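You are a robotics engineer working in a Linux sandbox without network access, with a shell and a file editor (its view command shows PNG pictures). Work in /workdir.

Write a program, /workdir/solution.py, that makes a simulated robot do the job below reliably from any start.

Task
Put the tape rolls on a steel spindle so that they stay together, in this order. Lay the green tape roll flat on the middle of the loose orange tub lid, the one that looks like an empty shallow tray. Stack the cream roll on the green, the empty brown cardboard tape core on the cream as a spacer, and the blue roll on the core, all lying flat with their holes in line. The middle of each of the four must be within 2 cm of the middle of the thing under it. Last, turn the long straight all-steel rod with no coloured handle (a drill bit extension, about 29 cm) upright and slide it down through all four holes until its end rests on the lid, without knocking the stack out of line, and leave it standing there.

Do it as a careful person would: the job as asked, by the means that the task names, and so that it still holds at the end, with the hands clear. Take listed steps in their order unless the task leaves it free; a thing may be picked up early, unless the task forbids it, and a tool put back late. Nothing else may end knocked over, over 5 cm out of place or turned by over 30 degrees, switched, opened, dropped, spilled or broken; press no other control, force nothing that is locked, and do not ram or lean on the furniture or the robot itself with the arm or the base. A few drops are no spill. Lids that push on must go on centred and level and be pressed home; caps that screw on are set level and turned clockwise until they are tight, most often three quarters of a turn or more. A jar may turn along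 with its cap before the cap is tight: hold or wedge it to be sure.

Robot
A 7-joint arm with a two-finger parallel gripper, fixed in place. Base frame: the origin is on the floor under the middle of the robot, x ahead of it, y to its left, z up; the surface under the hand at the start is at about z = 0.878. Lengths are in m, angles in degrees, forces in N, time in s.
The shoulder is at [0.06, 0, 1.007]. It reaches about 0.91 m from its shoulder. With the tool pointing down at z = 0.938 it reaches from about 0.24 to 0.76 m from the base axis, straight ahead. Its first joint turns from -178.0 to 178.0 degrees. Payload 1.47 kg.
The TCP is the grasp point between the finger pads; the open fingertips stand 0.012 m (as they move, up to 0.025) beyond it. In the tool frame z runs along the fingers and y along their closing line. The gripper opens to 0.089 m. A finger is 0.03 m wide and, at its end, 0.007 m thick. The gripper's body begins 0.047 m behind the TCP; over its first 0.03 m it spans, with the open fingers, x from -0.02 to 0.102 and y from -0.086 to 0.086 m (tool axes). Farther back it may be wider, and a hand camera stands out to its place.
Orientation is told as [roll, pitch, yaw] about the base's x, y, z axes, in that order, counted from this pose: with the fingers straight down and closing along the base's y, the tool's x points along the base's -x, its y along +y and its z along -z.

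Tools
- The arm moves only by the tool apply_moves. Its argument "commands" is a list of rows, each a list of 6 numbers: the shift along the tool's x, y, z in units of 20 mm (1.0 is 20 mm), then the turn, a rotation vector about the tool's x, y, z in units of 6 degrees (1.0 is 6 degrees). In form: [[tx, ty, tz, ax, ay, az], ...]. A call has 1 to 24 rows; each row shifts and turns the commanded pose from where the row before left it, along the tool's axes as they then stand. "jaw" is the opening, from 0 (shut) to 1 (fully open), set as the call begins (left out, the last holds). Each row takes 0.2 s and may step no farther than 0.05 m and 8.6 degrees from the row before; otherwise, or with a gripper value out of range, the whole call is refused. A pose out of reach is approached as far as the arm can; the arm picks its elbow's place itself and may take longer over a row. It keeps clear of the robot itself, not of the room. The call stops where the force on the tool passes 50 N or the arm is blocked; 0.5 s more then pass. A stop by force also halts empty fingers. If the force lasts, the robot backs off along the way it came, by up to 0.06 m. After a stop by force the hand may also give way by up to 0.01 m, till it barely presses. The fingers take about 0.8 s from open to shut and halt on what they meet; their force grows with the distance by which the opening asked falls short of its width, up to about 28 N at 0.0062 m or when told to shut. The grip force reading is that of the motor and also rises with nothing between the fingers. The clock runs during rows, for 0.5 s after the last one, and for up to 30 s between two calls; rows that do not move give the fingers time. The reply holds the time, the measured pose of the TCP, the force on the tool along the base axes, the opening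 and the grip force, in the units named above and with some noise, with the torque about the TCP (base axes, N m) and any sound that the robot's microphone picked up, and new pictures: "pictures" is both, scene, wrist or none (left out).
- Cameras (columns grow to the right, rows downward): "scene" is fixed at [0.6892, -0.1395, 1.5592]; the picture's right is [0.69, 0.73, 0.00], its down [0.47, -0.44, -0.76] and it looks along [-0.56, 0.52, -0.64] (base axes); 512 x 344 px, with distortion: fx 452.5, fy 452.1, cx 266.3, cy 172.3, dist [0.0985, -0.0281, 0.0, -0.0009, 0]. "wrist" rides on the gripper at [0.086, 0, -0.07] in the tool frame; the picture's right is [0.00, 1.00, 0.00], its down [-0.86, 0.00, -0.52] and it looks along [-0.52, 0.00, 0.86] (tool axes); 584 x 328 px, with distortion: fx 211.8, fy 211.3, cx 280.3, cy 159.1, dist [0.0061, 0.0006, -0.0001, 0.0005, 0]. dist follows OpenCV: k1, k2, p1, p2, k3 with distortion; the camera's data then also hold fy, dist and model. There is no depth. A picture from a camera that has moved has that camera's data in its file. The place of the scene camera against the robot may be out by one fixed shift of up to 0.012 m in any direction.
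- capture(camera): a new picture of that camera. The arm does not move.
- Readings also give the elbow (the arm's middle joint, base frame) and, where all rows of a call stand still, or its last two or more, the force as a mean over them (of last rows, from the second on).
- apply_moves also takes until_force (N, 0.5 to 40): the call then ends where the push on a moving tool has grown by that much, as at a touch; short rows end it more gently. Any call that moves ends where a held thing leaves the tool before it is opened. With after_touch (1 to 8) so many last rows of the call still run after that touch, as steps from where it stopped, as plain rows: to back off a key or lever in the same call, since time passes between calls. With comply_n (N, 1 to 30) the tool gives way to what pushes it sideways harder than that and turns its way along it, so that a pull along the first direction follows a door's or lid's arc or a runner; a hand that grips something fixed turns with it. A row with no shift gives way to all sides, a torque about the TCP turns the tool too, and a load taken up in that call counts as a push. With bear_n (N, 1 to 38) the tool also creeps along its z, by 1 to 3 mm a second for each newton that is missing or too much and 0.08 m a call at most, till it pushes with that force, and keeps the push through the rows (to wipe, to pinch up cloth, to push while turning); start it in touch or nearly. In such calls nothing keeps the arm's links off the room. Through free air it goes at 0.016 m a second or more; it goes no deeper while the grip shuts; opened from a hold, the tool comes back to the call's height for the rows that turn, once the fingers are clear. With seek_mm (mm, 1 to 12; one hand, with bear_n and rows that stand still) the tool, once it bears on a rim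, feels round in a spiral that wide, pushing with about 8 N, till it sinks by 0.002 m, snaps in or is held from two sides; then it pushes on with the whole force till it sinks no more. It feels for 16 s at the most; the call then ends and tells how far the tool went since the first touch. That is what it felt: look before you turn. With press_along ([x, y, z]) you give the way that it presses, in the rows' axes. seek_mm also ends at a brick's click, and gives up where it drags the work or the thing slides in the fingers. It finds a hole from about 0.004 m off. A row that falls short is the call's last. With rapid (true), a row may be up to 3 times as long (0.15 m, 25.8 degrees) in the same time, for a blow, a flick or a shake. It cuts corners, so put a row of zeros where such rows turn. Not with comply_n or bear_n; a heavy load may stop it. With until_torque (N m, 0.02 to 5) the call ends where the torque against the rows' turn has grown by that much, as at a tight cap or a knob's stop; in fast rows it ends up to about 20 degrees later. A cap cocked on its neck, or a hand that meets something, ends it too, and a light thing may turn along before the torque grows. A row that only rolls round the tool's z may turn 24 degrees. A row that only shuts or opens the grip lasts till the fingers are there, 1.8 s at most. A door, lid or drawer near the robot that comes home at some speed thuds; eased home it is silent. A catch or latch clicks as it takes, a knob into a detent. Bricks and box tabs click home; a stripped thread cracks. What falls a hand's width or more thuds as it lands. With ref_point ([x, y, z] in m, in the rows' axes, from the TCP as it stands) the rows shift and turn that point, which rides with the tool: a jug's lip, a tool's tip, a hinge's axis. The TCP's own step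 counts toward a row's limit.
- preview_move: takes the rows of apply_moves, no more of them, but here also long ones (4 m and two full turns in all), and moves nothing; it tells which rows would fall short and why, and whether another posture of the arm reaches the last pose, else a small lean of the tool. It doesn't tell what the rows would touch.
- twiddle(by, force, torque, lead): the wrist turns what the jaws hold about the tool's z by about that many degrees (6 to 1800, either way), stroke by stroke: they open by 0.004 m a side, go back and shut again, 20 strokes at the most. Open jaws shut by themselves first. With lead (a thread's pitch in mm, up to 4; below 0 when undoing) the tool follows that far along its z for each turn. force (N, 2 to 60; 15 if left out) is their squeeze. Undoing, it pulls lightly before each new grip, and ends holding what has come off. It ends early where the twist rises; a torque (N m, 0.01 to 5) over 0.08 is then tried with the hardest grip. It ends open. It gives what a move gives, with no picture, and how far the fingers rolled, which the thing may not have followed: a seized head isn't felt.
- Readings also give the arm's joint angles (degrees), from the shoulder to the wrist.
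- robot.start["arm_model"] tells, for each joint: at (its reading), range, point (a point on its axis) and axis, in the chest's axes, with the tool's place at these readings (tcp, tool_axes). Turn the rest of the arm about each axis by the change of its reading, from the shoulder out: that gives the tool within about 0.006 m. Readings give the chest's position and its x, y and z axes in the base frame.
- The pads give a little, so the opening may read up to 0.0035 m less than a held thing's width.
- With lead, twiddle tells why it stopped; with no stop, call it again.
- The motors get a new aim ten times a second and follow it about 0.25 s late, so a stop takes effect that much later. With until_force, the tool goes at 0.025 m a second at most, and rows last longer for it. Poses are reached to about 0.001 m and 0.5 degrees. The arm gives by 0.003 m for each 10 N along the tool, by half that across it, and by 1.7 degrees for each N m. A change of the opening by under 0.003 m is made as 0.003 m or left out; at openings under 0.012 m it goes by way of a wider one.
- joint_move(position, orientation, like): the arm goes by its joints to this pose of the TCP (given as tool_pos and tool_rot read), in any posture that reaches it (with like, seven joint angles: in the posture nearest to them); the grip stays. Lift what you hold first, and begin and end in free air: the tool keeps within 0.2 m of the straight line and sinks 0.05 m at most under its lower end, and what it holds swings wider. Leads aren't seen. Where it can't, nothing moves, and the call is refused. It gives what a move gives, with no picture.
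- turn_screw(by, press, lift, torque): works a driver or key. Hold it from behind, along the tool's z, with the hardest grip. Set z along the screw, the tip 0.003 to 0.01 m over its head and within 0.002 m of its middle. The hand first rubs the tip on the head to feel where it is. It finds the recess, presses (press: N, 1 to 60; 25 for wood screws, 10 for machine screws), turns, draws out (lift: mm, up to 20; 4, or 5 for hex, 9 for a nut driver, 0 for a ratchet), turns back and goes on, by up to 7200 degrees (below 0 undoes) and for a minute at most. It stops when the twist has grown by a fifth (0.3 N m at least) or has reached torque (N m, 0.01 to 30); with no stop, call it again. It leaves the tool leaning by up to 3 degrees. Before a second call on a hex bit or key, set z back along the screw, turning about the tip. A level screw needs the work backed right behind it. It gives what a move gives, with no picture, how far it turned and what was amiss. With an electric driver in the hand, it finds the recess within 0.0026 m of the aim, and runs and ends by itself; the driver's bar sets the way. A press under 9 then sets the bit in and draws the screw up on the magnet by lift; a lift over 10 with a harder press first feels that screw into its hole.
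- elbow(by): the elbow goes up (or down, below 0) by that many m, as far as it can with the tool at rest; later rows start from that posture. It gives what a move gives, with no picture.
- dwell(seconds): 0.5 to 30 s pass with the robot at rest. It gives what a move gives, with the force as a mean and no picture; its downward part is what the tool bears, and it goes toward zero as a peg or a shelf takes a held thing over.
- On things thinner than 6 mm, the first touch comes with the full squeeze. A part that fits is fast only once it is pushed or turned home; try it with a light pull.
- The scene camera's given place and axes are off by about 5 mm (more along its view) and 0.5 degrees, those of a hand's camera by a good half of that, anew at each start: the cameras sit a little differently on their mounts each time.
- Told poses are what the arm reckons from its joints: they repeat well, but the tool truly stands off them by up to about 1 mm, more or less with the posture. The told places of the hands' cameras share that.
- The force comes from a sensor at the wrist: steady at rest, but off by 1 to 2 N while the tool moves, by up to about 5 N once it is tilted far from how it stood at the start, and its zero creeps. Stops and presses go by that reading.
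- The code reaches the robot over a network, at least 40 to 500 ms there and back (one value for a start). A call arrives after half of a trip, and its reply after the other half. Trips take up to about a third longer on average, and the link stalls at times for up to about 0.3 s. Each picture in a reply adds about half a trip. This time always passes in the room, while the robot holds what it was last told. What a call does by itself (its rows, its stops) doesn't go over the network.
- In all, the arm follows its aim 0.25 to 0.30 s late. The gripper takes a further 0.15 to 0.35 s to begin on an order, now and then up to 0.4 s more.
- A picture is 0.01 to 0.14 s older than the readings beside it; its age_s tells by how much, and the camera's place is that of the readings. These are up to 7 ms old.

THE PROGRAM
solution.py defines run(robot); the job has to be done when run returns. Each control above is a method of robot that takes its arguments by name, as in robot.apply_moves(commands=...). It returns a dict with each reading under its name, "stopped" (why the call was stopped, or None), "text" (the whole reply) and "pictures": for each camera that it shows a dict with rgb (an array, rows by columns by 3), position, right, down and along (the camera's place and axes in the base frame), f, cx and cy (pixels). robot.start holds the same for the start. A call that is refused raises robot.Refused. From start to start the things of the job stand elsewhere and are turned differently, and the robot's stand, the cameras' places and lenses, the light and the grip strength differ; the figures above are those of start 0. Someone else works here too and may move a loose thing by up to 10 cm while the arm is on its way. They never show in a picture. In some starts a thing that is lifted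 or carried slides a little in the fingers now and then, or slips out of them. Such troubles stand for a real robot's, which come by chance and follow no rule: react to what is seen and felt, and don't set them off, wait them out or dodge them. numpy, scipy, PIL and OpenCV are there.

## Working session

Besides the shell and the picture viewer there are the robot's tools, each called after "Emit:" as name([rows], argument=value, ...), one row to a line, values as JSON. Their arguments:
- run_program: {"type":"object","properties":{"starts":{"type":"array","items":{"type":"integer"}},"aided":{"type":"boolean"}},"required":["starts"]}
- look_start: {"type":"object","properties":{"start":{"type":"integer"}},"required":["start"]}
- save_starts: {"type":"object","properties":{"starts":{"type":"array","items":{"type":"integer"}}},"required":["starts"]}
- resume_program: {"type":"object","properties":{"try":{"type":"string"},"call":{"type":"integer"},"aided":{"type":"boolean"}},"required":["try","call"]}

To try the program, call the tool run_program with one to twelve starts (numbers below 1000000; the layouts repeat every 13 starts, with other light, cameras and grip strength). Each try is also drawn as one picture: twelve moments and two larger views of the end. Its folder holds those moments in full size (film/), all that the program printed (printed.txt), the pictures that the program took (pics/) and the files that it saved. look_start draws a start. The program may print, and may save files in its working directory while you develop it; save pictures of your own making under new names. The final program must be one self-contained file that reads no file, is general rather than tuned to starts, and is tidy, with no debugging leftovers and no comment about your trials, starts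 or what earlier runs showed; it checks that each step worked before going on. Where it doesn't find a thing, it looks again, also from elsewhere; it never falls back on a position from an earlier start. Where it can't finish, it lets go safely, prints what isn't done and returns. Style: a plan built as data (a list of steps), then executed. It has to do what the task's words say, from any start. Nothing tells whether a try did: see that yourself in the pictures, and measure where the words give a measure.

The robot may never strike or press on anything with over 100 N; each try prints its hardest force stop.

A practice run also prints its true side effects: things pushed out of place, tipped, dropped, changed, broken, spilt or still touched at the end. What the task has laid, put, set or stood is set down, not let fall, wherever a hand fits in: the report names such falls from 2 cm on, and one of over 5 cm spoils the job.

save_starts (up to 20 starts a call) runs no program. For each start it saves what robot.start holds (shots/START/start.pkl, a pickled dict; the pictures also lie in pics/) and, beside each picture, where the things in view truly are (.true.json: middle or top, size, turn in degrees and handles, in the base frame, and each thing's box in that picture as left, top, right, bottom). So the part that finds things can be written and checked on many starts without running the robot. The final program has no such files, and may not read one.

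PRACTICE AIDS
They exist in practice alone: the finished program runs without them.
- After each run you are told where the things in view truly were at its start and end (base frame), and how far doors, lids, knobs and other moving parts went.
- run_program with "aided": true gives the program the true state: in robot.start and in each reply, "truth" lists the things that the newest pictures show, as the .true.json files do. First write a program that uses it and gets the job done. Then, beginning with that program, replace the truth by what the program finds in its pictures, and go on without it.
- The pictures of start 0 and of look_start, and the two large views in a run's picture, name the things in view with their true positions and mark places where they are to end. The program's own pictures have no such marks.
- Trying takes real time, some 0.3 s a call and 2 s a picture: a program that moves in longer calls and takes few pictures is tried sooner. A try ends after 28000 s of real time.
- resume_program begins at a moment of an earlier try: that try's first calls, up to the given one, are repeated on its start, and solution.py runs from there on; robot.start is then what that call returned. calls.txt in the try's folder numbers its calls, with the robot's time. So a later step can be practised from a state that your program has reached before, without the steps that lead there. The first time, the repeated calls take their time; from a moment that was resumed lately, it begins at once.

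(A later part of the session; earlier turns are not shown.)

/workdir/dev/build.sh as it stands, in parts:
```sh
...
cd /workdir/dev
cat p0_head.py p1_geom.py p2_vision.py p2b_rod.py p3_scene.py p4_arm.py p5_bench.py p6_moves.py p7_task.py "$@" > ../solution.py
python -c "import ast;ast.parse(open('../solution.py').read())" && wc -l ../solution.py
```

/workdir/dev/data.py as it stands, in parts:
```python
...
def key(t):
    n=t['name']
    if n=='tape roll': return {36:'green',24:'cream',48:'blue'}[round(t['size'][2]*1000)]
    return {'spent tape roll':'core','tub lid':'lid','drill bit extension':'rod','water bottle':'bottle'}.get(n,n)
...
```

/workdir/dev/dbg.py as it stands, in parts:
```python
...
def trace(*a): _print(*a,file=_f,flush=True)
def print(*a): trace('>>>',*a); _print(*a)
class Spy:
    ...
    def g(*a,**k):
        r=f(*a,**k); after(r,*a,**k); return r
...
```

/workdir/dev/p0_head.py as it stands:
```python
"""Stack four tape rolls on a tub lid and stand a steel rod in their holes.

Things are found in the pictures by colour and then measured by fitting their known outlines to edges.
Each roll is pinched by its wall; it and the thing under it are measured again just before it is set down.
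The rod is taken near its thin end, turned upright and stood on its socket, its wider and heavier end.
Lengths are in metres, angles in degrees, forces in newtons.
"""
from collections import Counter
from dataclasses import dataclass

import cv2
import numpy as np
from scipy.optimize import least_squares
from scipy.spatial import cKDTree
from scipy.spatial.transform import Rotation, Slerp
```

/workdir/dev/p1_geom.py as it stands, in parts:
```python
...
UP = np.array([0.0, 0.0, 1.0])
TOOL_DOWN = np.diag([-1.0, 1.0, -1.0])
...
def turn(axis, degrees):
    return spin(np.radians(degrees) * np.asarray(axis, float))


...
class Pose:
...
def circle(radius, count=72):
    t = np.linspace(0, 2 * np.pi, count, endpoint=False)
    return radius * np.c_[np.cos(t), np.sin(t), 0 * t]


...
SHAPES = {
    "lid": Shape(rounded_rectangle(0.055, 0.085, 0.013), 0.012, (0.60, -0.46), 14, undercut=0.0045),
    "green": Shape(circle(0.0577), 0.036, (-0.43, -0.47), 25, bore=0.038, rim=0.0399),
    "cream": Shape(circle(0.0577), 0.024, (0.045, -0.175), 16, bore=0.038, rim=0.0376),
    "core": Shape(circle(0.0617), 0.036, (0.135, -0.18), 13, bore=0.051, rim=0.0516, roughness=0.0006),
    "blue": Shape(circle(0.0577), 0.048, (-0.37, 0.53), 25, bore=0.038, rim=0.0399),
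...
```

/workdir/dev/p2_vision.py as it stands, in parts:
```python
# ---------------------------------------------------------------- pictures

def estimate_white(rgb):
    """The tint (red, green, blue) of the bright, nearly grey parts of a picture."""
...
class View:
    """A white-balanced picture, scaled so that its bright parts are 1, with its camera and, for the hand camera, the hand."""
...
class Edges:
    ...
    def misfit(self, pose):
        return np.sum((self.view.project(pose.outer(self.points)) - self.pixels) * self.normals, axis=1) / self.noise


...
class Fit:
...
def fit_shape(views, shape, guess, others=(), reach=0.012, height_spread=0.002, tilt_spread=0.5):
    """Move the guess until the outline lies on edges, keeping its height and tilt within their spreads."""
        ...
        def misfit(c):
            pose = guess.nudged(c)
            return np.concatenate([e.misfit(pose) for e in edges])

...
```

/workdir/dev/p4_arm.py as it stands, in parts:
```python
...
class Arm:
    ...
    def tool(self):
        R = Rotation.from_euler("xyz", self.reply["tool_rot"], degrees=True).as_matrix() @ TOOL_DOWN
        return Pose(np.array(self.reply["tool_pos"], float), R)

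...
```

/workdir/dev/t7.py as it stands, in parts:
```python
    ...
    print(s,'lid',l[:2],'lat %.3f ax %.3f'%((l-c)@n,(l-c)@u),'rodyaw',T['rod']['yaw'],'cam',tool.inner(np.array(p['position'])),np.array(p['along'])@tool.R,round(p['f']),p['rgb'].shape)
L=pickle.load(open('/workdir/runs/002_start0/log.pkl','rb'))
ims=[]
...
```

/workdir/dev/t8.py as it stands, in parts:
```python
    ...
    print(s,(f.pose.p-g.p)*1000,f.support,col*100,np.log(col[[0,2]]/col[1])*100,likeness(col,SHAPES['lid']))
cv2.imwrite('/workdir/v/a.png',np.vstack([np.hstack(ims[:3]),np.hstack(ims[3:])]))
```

```bash
cd /workdir/dev; cat > lg.py <<'E'
from data import *
import time,glob,sys
exec(''.join(open('/workdir/dev/'+f).read() for f in ['p0_head.py','p1_geom.py','p2_vision.py','p2b_rod.py','p3_scene.py','p4_arm.py','p5_bench.py','p6_moves.py','p7_task.py']))
np.set_printoptions(suppress=True,linewidth=170,precision=1)
def tool_of(r): return Pose(np.array(r['tool_pos']),Rotation.from_euler('xyz',r['tool_rot'],degrees=True).as_matrix()@TOOL_DOWN)
class Run:
    def __init__(s,name):
        s.dir=glob.glob('/workdir/runs/'+name)[-1]; s.L=pickle.load(open(s.dir+'/log.pkl','rb'))
        s.clutter,s.poses,s.table,s.err=pickle.load(open(s.dir+'/bench.pkl','rb'))
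        for l in open(s.dir+'/trace.txt'):
            if l.startswith('     table'): s.err=np.array(l[l.index('[')+1:l.index(']')].split(),float); s.table=float(l.split()[1]); break
        s.looks=[i for i,(t,k,r) in enumerate(s.L) if 'wrist' in (r.get('pictures') or {})]
        s.white=np.median([estimate_white(s.L[i][2]['pictures']['wrist']['rgb']) for i in s.looks[:11]],0)
    def view(s,i):
        r=s.L[i][2]; return View(r['pictures']['wrist'],s.white,s.err,tool_of(r),max(r['width'],0))
    def truth(s,i):
        T={}
        for t,k,r in s.L[:i+1]:
            for x in r.get('truth') or []: T[key(x)]=x
        return T
    def pose(s,i,n):
        t=s.truth(i)[n]; return Pose(np.array(t['centre']),turn(UP,t['yaw']))
    def rgb(s,i): return s.L[i][2]['pictures']['wrist']['rgb'][...,::-1].copy()
def draw(im,fit,k=2,gain=0):
    for e in fit.edges:
        m=e.misfit(fit.pose)
        for px,mm,n,sg in zip(e.pixels,m,e.normals,e.noise):
            a=tuple(np.round((px+0.5)*k-0.5).astype(int))
            cv2.circle(im,a,1,(255,255,0) if abs(mm)<2.5 else (0,0,255),-1)
            if gain: cv2.line(im,a,tuple(np.round((px-gain*mm*sg*n+0.5)*k-0.5).astype(int)),(255,0,255),1)
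def save(ims,cols):
    ims=list(ims)
    while len(ims)%cols: ims.append(np.zeros_like(ims[0]))
    cv2.imwrite('/workdir/v/a.png',np.vstack([np.hstack(ims[i:i+cols]) for i in range(0,len(ims),cols)]))
E
cat > t10.py <<'E'
from lg import *
R=Run('006_start0'); ims=[]
for i,n in [(25,'green'),(37,'green')]+[(i,n) for n in('cream','core','blue') for i in R.looks if R.L[i][0].endswith('pick_ring/look_at_load/look') and abs(R.pose(i,n).p[2]-R.pose(0,n).p[2]-0.015)<0.005]:
    v=R.view(i); g=R.pose(i,n); f=fit_shape([v],SHAPES[n],g,height_spread=0.03,tilt_spread=20); f2=fit_shape([v],SHAPES[n],g,height_spread=0.03,tilt_spread=0.05)
    print(i,n,(f.pose.p-g.p)*1000,f.pose.tilt,(f2.pose.p-g.p)*1000)
    im=cv2.resize(R.rgb(i),None,fx=1.3,fy=1.3); draw(im,f2,1.3,8); ims.append(im)
save(ims,2)
E
python t10.py; cut -c1-200 ../runs/006_start0/trace.txt | sed -n '176,$p' | grep -v "^#.*look [0-9]" | grep -v 'true green' | sed -n '1,400p' | grep -E "measure|held|still|rod|covered|>>>|lower|feel" | cut -c1-190
```

```text
25 green [-0.5 -2.2  1.9] 0.11471223014247005 [-0.5 -2.2  1.9]
37 green [-2.2 -1.2 -0.6] 1.1912762098280756 [-1.8 -1.5 -0.9]
127 cream [-1.2 -2.   0.2] 1.2768571132557278 [-1.3 -1.9 -0.5]
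146 core [ 0.2 -1.   1.3] 0.14268137641108644 [ 0.2 -1.   1.4]
165 blue [-0.6 -2.1 -0. ] 1.2085956692844007 [-1.  -1.8 -1. ]
#96 stack_ring/place_ring/set_ring_down/lower 164.5 [0.2248, 0.2366, 0.9424] [-0.1, 0.3, 164.9] F [-0.2, -0.3, -0.1] w 0.0239 28.1 q [56, -36, 0, 153, -1, 63, 71] stopped in row 11: the forc
     measure True green [0.2379 0.2768 0.9256] tilt 4.7 err [-0.1 -1.2  2.6] true tilt 5
     measure True green [0.2375 0.2771 0.9255] tilt 4.7 err [-0.5 -0.9  2.5] true tilt 5
     measure True green [0.2379 0.2771 0.9255] tilt 4.8 err [-0.1 -0.9  2.5] true tilt 5
     held green [0.2346 0.2744 0.9382] tilt 4.5 err [-2.4 -1.6 -0.8] true tilt 5 in hand [ -2.3 -43.1  14.3]
     held green [0.2608 0.4008 0.9529] tilt 1.2 err [-2.2 -1.2 -1.1] true tilt 1 in hand [ -1.7 -42.8  14.9]
     measure True lid [0.2352 0.2745 0.9044] tilt 0.0 err [-0.8 -1.5  1.4] true tilt 0
     held green [0.2342 0.2749 0.9484] tilt 0.3 err [-2.8 -1.1 -0.6] true tilt 0 in hand [ -2.2 -43.   14.5]
     still lid True 1.0 52 [ 0.1  0.2 -0.2]
#115 stack_ring/place_ring/set_ring_down/lower 194.0 [0.2265, 0.2337, 0.9415] [-0.2, 0.2, 165.3] F [-0.3, 0.1, 0.2] w 0.0239 28.1 q [54, -36, 1, 153, 0, 63, 69] stopped in row 12: the force 
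     measure True green [0.2377 0.2757 0.9294] tilt 0.0 err [-0.3 -1.3  2.4] true tilt 0
     measure True cream [0.123  0.3675 0.9106] tilt 0.0 err [ 0.  -1.5  1.6] true tilt 0
     measure True cream [0.1234 0.3675 0.9108] tilt 0.0 err [ 0.4 -1.5  1.8] true tilt 0
     held cream [0.1228 0.365  0.9231] tilt 1.3 err [-1.2 -2.   0.1] true tilt 0 in hand [ -0.6 -43.2  20.7]
     held cream [0.1741 0.3835 0.984 ] tilt 1.5 err [-0.9 -2.5  0. ] true tilt 1 in hand [ -0.4 -43.3  20.6]
     measure True green [0.2382 0.2764 0.929 ] tilt 0.0 err [ 0.2 -0.6  2. ] true tilt 0
     held cream [0.2372 0.2767 0.9784] tilt 1.6 err [-0.8 -2.3  0.4] true tilt 1 in hand [ -0.6 -43.5  20.7]
     still green True 1.0 43 [0.3 0.2 0.2]
#134 stack_ring/place_ring/set_ring_down/lower 223.2 [0.2607, 0.239, 0.9776] [0.0, 0.1, -150.0] F [-0.3, -0.3, -0.4] w 0.0245 28.1 q [58, -32, -7, 144, -4, 68, 24] stopped in row 12: the for
     measure True cream [0.2394 0.2775 0.9597] tilt 0.0 err [ 0.4 -0.5  2.7] true tilt 0
     measure True core [0.4192 0.2761 0.9171] tilt 0.0 err [ 0.2 -0.9  1.1] true tilt 0
     measure True core [0.4193 0.2761 0.9173] tilt 0.0 err [ 0.3 -0.9  1.3] true tilt 0
     held core [0.4202 0.2759 0.9322] tilt 0.1 err [ 0.2 -1.1  1.2] true tilt 0 in hand [ 0.6 55.6 12.8]
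     held core [0.3479 0.2161 1.0146] tilt 0.3 err [ 0.9 -0.9  1.6] true tilt 0 in hand [ 0.8 55.5 12.6]
     measure True cream [0.2402 0.2781 0.9605] tilt 0.0 err [1.2 0.1 3.5] true tilt 0
     held core [0.2402 0.2783 1.0106] tilt 0.3 err [ 0.2 -0.7  1.6] true tilt 0 in hand [ 0.7 55.4 12.8]
     still cream True 0.85 55 [-1.2  0.4 -0.8]
#153 stack_ring/place_ring/set_ring_down/lower 253.3 [0.1915, 0.3054, 1.0013] [0.2, -0.1, -120.3] F [-0.8, -0.3, 1.1] w 0.0139 28.3 q [65, -28, 1, 138, 0, 70, 7] stopped in row 13: the force
     measure True core [0.2392 0.2784 0.9887] tilt 0.0 err [ 0.2 -0.6  1.7] true tilt 0
     measure True blue [0.4881 0.4306 0.9232] tilt 0.0 err [ 0.1 -0.4  1.2] true tilt 0
     measure True blue [0.4882 0.4307 0.9232] tilt 0.0 err [ 0.2 -0.3  1.2] true tilt 0
     held blue [0.4904 0.4279 0.9369] tilt 1.2 err [-0.6 -2.1 -0.1] true tilt 0 in hand [ -0.3 -43.   17.9]
     held blue [0.2706 0.3988 1.0558] tilt 0.8 err [-1.4 -2.2  0.8] true tilt 0 in hand [  0.1 -42.5  17.6]
     measure True core [0.2388 0.277  0.9889] tilt 0.0 err [-0.2 -2.   1.9] true tilt 0
     held blue [0.2384 0.2768 1.0511] tilt 1.4 err [-1.6 -2.2  0.1] true tilt 1 in hand [ -0.  -42.5  17.8]
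     still core True 0.92 35 [ 0.1  0.2 -0.2]
#172 stack_ring/place_ring/set_ring_down/lower 286.1 [0.2279, 0.2354, 1.0476] [0.1, -0.1, 165.1] F [-0.3, 0.0, -1.9] w 0.0217 27.6 q [63, -38, -6, 136, -4, 81, 73] stopped in row 12: the for
     measure True blue [0.2402 0.2769 1.0313] tilt 0.0 err [ 0.2 -2.1  2.3] true tilt 0
#176 stand_rod/find_rod/go_and_look/travel 296.2 [0.2638, 0.335, 1.2486] [0.1, 15.0, -39.1] F [-0.2, 0.1, -0.1] w 0.0887 0.1 q [103, -12, -44, 80, 7, 106, -80]  
     still blue True 1.0 144 [-1.1  1.9  0.4]
#178 stand_rod/find_rod/go_and_look/travel 302.9 [0.2927, 0.4406, 1.0756] [-0.1, 20.0, -156.2] F [-0.1, 0.1, 0.0] w 0.0887 0.1 q [81, -8, -12, 113, -18, 62, 51]  
     rod 0.99 rod [0.3087 0.4506 0.905 ] tilt 0.0 err [-0.3  2.6  1. ] true tilt 1 112.8
#180 stand_rod/pick_rod/travel 307.5 [0.3266, 0.4089, 1.0251] [0.1, 0.3, 112.8] F [0.0, -0.1, 0.1] w 0.0363 0.0 q [72, 2, -15, 105, 0, 73, 124]  
     rod 1.00 rod [0.3059 0.4548 0.905 ] tilt 0.0 err [-3.1  6.8  1. ] true tilt 1 112.0
#182 stand_rod/pick_rod 309.6 [0.3244, 0.4078, 1.0152] [-0.1, -0.2, 111.9] F [0.0, -0.1, -0.2] w 0.0363 0.0 q [72, 2, -15, 107, 0, 71, 125]  
#183 stand_rod/pick_rod 313.7 [0.3238, 0.408, 0.9368] [0.3, 0.0, 111.9] F [0.2, -0.2, 0.3] w 0.0363 0.0 q [70, 5, -14, 116, 2, 59, 124]  
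#184 stand_rod/pick_rod/feel_for_table 317.1 [0.325, 0.4089, 0.9214] [0.3, 0.0, 111.9] F [-0.3, -0.2, 0.6] w 0.0363 0.1 q [70, 6, -14, 117, 2, 57, 124] stopped in row 14: the force on the to
#185 stand_rod/pick_rod 318.2 [0.3241, 0.4081, 0.9235] [-0.1, -0.2, 111.9] F [0.1, 0.1, -0.1] w 0.0363 0.0 q [70, 6, -14, 118, 2, 56, 124]  
#186 stand_rod/pick_rod/take 319.3 [0.3247, 0.4091, 0.9248] [-0.3, 0.2, 112.4] F [-0.1, 0.1, 0.1] w 0.0363 0.1 q [70, 6, -13, 117, 1, 57, 124]  
#187 stand_rod/pick_rod/take/grip 320.9 [0.3248, 0.4091, 0.9247] [-0.4, 0.2, 112.4] F [0.1, 0.2, 0.0] w 0.0093 27.7 q [70, 6, -13, 117, 1, 57, 124]  
#188 stand_rod/pick_rod/take 322.2 [0.3247, 0.409, 0.9395] [-0.2, 0.2, 112.5] F [-0.4, 0.0, -1.1] w 0.0093 27.9 q [70, 5, -13, 116, 1, 59, 124]  
     * true rod [0.309, 0.448, 0.919] 22.0 1
#190 stand_rod/travel 324.4 [0.3252, 0.4088, 0.9455] [-0.1, 0.1, 112.4] F [0.2, 0.0, -1.2] w 0.0093 27.5 q [70, 4, -13, 115, 1, 60, 124]  
     * true rod [0.309, 0.448, 0.925] 22.0 1
#191 stand_rod/travel 329.9 [0.3248, 0.4087, 1.0278] [-0.2, 0.2, -71.0] F [-0.1, 0.2, -1.2] w 0.0093 28.3 q [62, 2, -6, 105, 0, 73, -52]  
     * true rod [0.339, 0.369, 1.007] -161.0 1
#192 stand_rod/travel 331.3 [0.3246, 0.4087, 0.945] [-0.2, -0.2, -44.5] F [-0.1, 0.0, -1.3] w 0.0093 28.0 q [61, 5, -4, 115, 0, 60, -78]  
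     * true rod [0.355, 0.379, 0.924] -134.0 1
#193 stand_rod/travel 335.2 [0.3528, 0.1488, 1.1153] [157.4, 89.9, 109.1] F [0.2, 0.1, -0.9] w 0.0093 27.7 q [39, 13, -53, 113, 59, 139, -141]  
     * true rod [0.339, 0.165, 1.073] -139.0 89
     measure True blue [0.2411 0.2769 1.0304] tilt 0.0 err [ 1.1 -2.1  1.4] true tilt 0
     covered lid [0.2352 0.2745 0.9044] tilt 0.0 err [-0.8 -2.5  1.4] true tilt 0
     covered green [0.2382 0.2764 0.929 ] tilt 0.0 err [ 0.2 -1.6  2. ] true tilt 0
     covered cream [0.2402 0.2781 0.9605] tilt 0.0 err [ 1.2 -0.9  3.5] true tilt 0
     covered core [0.2388 0.277  0.9889] tilt 0.0 err [-0.2 -2.   1.9] true tilt 0
     covered blue [0.2411 0.2769 1.0304] tilt 0.0 err [ 1.1 -2.1  1.4] true tilt 0
#195 stand_rod/travel 339.9 [0.2541, 0.2601, 1.2652] [113.7, 90.0, 65.6] F [0.5, -0.1, -0.8] w 0.0093 28.0 q [48, -24, -33, 124, 71, 111, -105]  
     * true rod [0.24, 0.276, 1.222] -139.0 89
#197 stand_rod/lower 346.3 [0.2544, 0.2607, 1.1504] [159.3, 90.0, 111.2] F [0.2, 0.3, -1.0] w 0.0093 28.3 q [47, -17, -36, 135, 66, 110, -123]  
     * true rod [0.241, 0.277, 1.108] -138.0 89
#198 stand_rod/lower 348.8 [0.2545, 0.261, 1.1083] [164.5, 90.0, 116.4] F [0.3, 0.0, -0.9] w 0.0093 27.6 q [47, -13, -37, 138, 64, 110, -130]  
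     * true rod [0.24, 0.277, 1.065] -138.0 89
#199 stand_rod/lower 352.4 [0.2548, 0.2612, 1.089] [140.8, 90.0, 92.8] F [0.2, 0.2, 0.5] w 0.0093 27.7 q [47, -10, -38, 139, 64, 110, -133] stopped in row 15: the force on the tool changed b
     * true rod [0.241, 0.277, 1.046] -138.0 89
#201 stand_rod/release/grip 355.5 [0.2548, 0.2612, 1.089] [143.1, 90.0, 95.0] F [-0.1, 0.0, 0.2] w 0.0357 0.1 q [47, -10, -38, 139, 64, 110, -133]  
#202 stand_rod/release 358.2 [0.3491, 0.1569, 1.0885] [92.5, 90.0, 44.6] F [0.0, 0.0, -0.2] w 0.0357 0.2 q [34, 14, -46, 116, 57, 135, -144]  
#203 stand_rod/inspect_stack/go_and_look/travel 360.1 [0.391, 0.1756, 1.1165] [0.6, 62.2, -31.8] F [-0.2, -0.1, 0.2] w 0.0883 0.1 q [38, 16, -42, 89, 45, 132, -142]  
     still blue True 0.97 140 [0.1 0.4 1.2]
     covered lid [0.2352 0.2745 0.9044] tilt 0.0 err [-0.8 -2.5  1.4] true tilt 0
     covered green [0.2382 0.2764 0.929 ] tilt 0.0 err [ 0.2 -1.6  2. ] true tilt 0
     covered cream [0.2402 0.2781 0.9605] tilt 0.0 err [ 1.2 -0.9  3.5] true tilt 0
     covered core [0.2388 0.277  0.9889] tilt 0.0 err [-0.2 -2.   1.9] true tilt 0
     covered blue [0.2411 0.2769 1.0304] tilt 0.0 err [ 1.1 -2.1  1.4] true tilt 0
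>>> Done.
```

View /workdir/v/a.png

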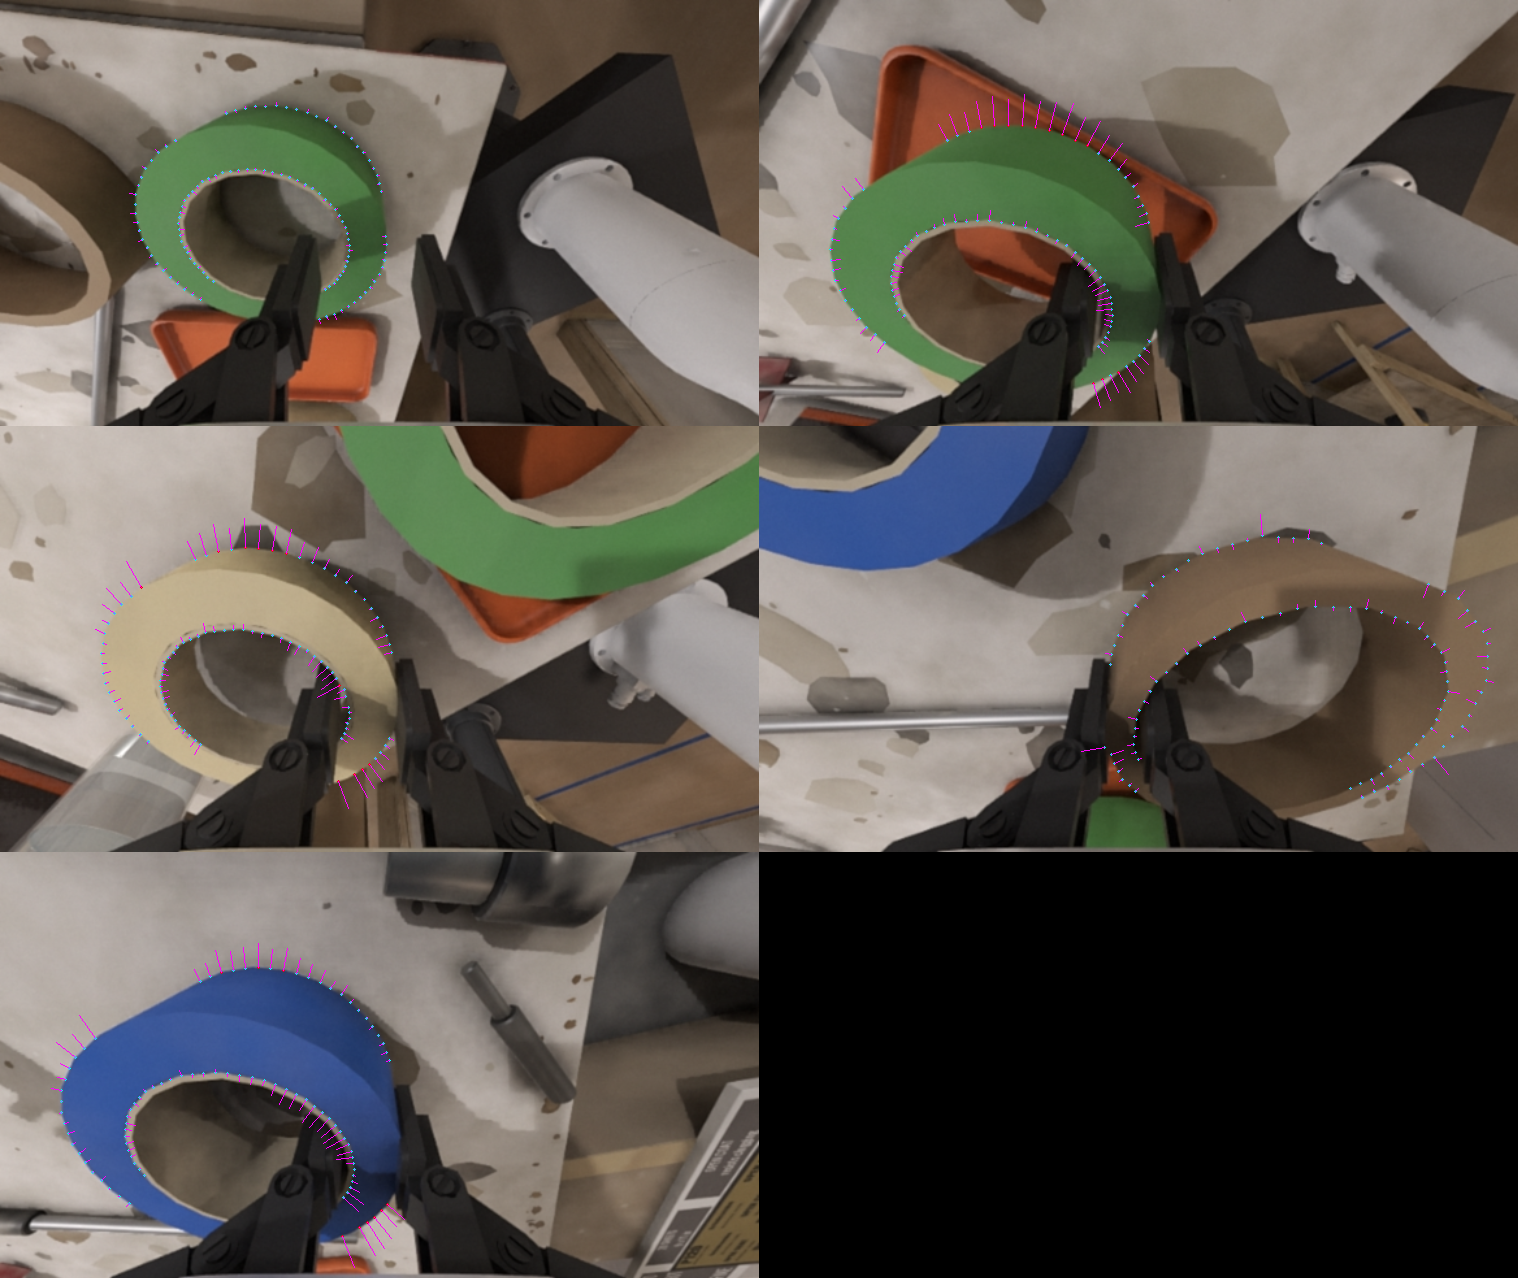

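```bash
cd /workdir/dev; wc -l p*.py dbg.py lg.py; cat build.sh; cat p0_head.py p1_geom.py
```

```text
   16 p0_head.py
  225 p1_geom.py
  253 p2_vision.py
   95 p2b_rod.py
   66 p3_scene.py
  142 p4_arm.py
  154 p5_bench.py
  173 p6_moves.py
  425 p7_task.py
   66 dbg.py
   34 lg.py
 1649 total
#!/bin/bash
cd /workdir/dev
cat p0_head.py p1_geom.py p2_vision.py p2b_rod.py p3_scene.py p4_arm.py p5_bench.py p6_moves.py p7_task.py "$@" > ../solution.py
python -c "import ast;ast.parse(open('../solution.py').read())" && wc -l ../solution.py
"""Stack four tape rolls on a tub lid and stand a steel rod in their holes.

Things are found in the pictures by colour and then measured by fitting their known outlines to edges.
Each roll is pinched by its wall; it and the thing under it are measured again just before it is set down.
The rod is taken near its thin end, turned upright and stood on its socket, its wider and heavier end.
Lengths are in metres, angles in degrees, forces in newtons.
"""
from collections import Counter
from dataclasses import dataclass

import cv2
import numpy as np
from scipy.optimize import least_squares
from scipy.spatial import cKDTree
from scipy.spatial.transform import Rotation, Slerp

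# ---------------------------------------------------------------- geometry

UP = np.array([0.0, 0.0, 1.0])
TOOL_DOWN = np.diag([-1.0, 1.0, -1.0])


def norm(v):
    return np.linalg.norm(v, axis=-1)


def unit(v):
    return v / (norm(v)[..., None] + 1e-12)


def level(v):
    """The horizontal part of a vector."""
    return np.asarray(v) * [1.0, 1.0, 0.0]


def at_height(point, z):
    return np.array([point[0], point[1], z])


def spin(vector):
    return Rotation.from_rotvec(vector).as_matrix()


def turn(axis, degrees):
    return spin(np.radians(degrees) * np.asarray(axis, float))


def heading(degrees):
    return turn(UP, degrees)[:, 0]


def heading_of(v):
    return np.degrees(np.arctan2(v[1], v[0]))


def wrap(degrees):
    return (degrees + 180.0) % 360.0 - 180.0


def angle_between(a, b):
    return np.degrees(np.arccos(np.clip(unit(a) @ unit(b), -1.0, 1.0)))


def swing(a, b):
    """The shortest rotation that takes direction a to direction b."""
    return turn(unit(np.cross(a, b)), angle_between(a, b))


def facing(camera_side, lean=0.0):
    """Tool axes with the hand camera on that heading and the fingers leant from straight down towards it."""
    return turn(UP, camera_side) @ turn([0, 1, 0], -lean) @ turn(UP, 180) @ TOOL_DOWN


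def ramp(x, low, high):
    return np.clip((x - low) / (high - low), 0.0, 1.0)


@dataclass
class Pose:
    p: np.ndarray
    R: np.ndarray

    def __matmul__(self, other):
        return Pose(self.p + self.R @ other.p, self.R @ other.R)

    def inverse(self):
        return Pose(-self.R.T @ self.p, self.R.T)

    def outer(self, points):
        return points @ self.R.T + self.p

    def inner(self, points):
        return (points - self.p) @ self.R

    def shifted(self, shift):
        return Pose(self.p + shift, self.R)

    def nudged(self, change):
        """Shifted by change[:3] and turned about its own origin by the rotation vector change[3:]."""
        return Pose(self.p + change[:3], spin(change[3:]) @ self.R)

    @property
    def tilt(self):
        return angle_between(self.R[:, 2], UP)


# ---------------------------------------------------------------- the things and the hand

@dataclass
class Shape:
    """A prism about its own z, with its origin in its middle; a ring if it has a bore."""
    outline: np.ndarray
    height: float
    colour: tuple             # log(red / green) and log(blue / green), against white
    hue_spread: float
    bore: float = 0.0
    rim: float = 0.0          # radius of the best seen edge round the bore
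    roughness: float = 0.0004
    undercut: float = 0.0     # how far above the underside the wall curves in

    @property
    def normals(self):
        tangent = np.roll(self.outline, -1, 0) - np.roll(self.outline, 1, 0)
        return unit(np.cross(tangent, UP))

    @property
    def radius(self):
        return norm(self.outline).mean()


def circle(radius, count=72):
    t = np.linspace(0, 2 * np.pi, count, endpoint=False)
    return radius * np.c_[np.cos(t), np.sin(t), 0 * t]


def rounded_rectangle(a, b, corner, count=96):
    ring = circle(1.0, 720)
    dense = np.sign(ring + 1e-9) * [a - corner, b - corner, 0] + corner * ring
    dense = np.vstack([dense, dense[:1]])
    run = np.r_[0, np.cumsum(norm(np.diff(dense, axis=0)))]
    even = np.linspace(0, run[-1], count, endpoint=False)
    return np.stack([np.interp(even, run, column) for column in dense.T], axis=1)


SHAPES = {
    "lid": Shape(rounded_rectangle(0.055, 0.085, 0.013), 0.012, (0.60, -0.46), 14, undercut=0.0045),
    "green": Shape(circle(0.0577), 0.036, (-0.43, -0.47), 25, bore=0.038, rim=0.0399),
    "cream": Shape(circle(0.0577), 0.024, (0.045, -0.175), 16, bore=0.038, rim=0.0376),
    "core": Shape(circle(0.0617), 0.036, (0.135, -0.18), 13, bore=0.051, rim=0.0516, roughness=0.0006),
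    "blue": Shape(circle(0.0577), 0.048, (-0.37, 0.53), 25, bore=0.038, rim=0.0399),
}
RINGS = [name for name, shape in SHAPES.items() if shape.bore]

ROD_LENGTH, ROD_RADIUS = 0.29, 0.005
SOCKET_LENGTH, SOCKET_RADIUS = 0.04, 0.0085
SHAFT_LENGTH = ROD_LENGTH - SOCKET_LENGTH
FULL_OPENING = 0.089


def fingertip(opening):
    """How far the fingertips stand beyond the TCP; they swing forward as they close."""
    return 0.0255 - 0.0135 * (opening / FULL_OPENING) ** 2.4


def finger_boxes(opening):
    """Boxes (low and high corner, tool frame) round the tips, pads, knuckles and links of both fingers."""
    y, z = opening / 2, fingertip(opening)
    one = np.array([[[-0.013, y, z - 0.006], [0.013, y + 0.009, z]],
                    [[-0.016, y, z - 0.036], [0.016, y + 0.013, z - 0.005]],
                    [[-0.017, y, z - 0.056], [0.017, y + 0.025, z - 0.030]],
                    [[-0.019, y, -0.080], [0.019, y + 0.044, z - 0.050]]])
    other = np.sort(one * [1, -1, 1], axis=1)
    return np.concatenate([one, other])


HAND_BOXES = np.array([[[-0.025, -0.055, -0.077], [0.025, 0.055, -0.047]],       # palm
                       [[-0.038, -0.055, -0.150], [0.038, 0.055, -0.077]],       # body
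                       [[-0.068, -0.025, -0.150], [-0.038, 0.025, -0.070]],      # connector
                       [[0.025, -0.025, -0.130], [0.106, 0.025, -0.047]],        # camera
                       [[-0.046, -0.046, -0.300], [0.046, 0.046, -0.150]]])      # wrist


def box_points(boxes, spacing=0.008):
    """Points on the faces of boxes."""
    points = []
    for low, high in boxes:
        axes = [np.linspace(a, b, int(np.ceil((b - a) / spacing)) + 1) for a, b in zip(low, high)]
        grid = np.stack(np.meshgrid(*axes), axis=-1).reshape(-1, 3)
        points.append(grid[np.any((grid == low) | (grid == high), axis=1)])
    return np.vstack(points)


BODY_POINTS = box_points(HAND_BOXES)


def hand_points(opening):
    return np.vstack([box_points(finger_boxes(opening)), BODY_POINTS])


def body_points(name):
    """Points all over the top and bottom of a thing, in its own frame."""
    if name == "rod":
        end, thin, thick = ROD_LENGTH / 2, ROD_RADIUS, SOCKET_RADIUS
        return box_points([[[-end, -thin, -thin], [end, thin, thin]],
                           [[end - SOCKET_LENGTH, -thick, -thick], [end, thick, thick]]], 0.004)
    shape = SHAPES[name]
    face = np.vstack([shape.outline * share for share in np.arange(1, shape.bore / shape.radius - 0.01, -0.055)])
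    return np.vstack([face + shape.height / 2 * UP, face - shape.height / 2 * UP])


class Relief:
    """A map of how high things stand, seen from above."""
    STEP = 0.003

    def __init__(self, points, floor):
        self.corner = points[:, :2].min(axis=0) - 0.1
        cells = self.cells(points)
        self.heights = np.full(cells.max(axis=0) + 34, floor, np.float32)
        np.maximum.at(self.heights, tuple(cells.T), points[:, 2])
        self.widened = {}

    def cells(self, points):
        return np.round((points[:, :2] - self.corner) / self.STEP).astype(int)

    def headroom(self, points, margin):
        """By how much the points clear everything that lies within the margin of them sideways."""
        if margin not in self.widened:
            size = 2 * round(margin / self.STEP) + 1
            self.widened[margin] = cv2.dilate(self.heights, cv2.getStructuringElement(cv2.MORPH_ELLIPSE, (size, size)))
        cells = np.clip(self.cells(points), 0, np.array(self.heights.shape) - 1)
        return np.min(points[:, 2] - self.widened[margin][tuple(cells.T)])

    def clearance(self, points, limit):
        """The widest sideways margin, up to the limit, that the points keep from everything as high as they are."""
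        kept = 0.0
        for margin in (0.003, 0.006, 0.009, 0.012, 0.015, 0.018, 0.024, 0.03, 0.039, 0.048, 0.06):
            if margin > limit or self.headroom(points, margin) < 0.001:
                break
            kept = margin
        return kept
```

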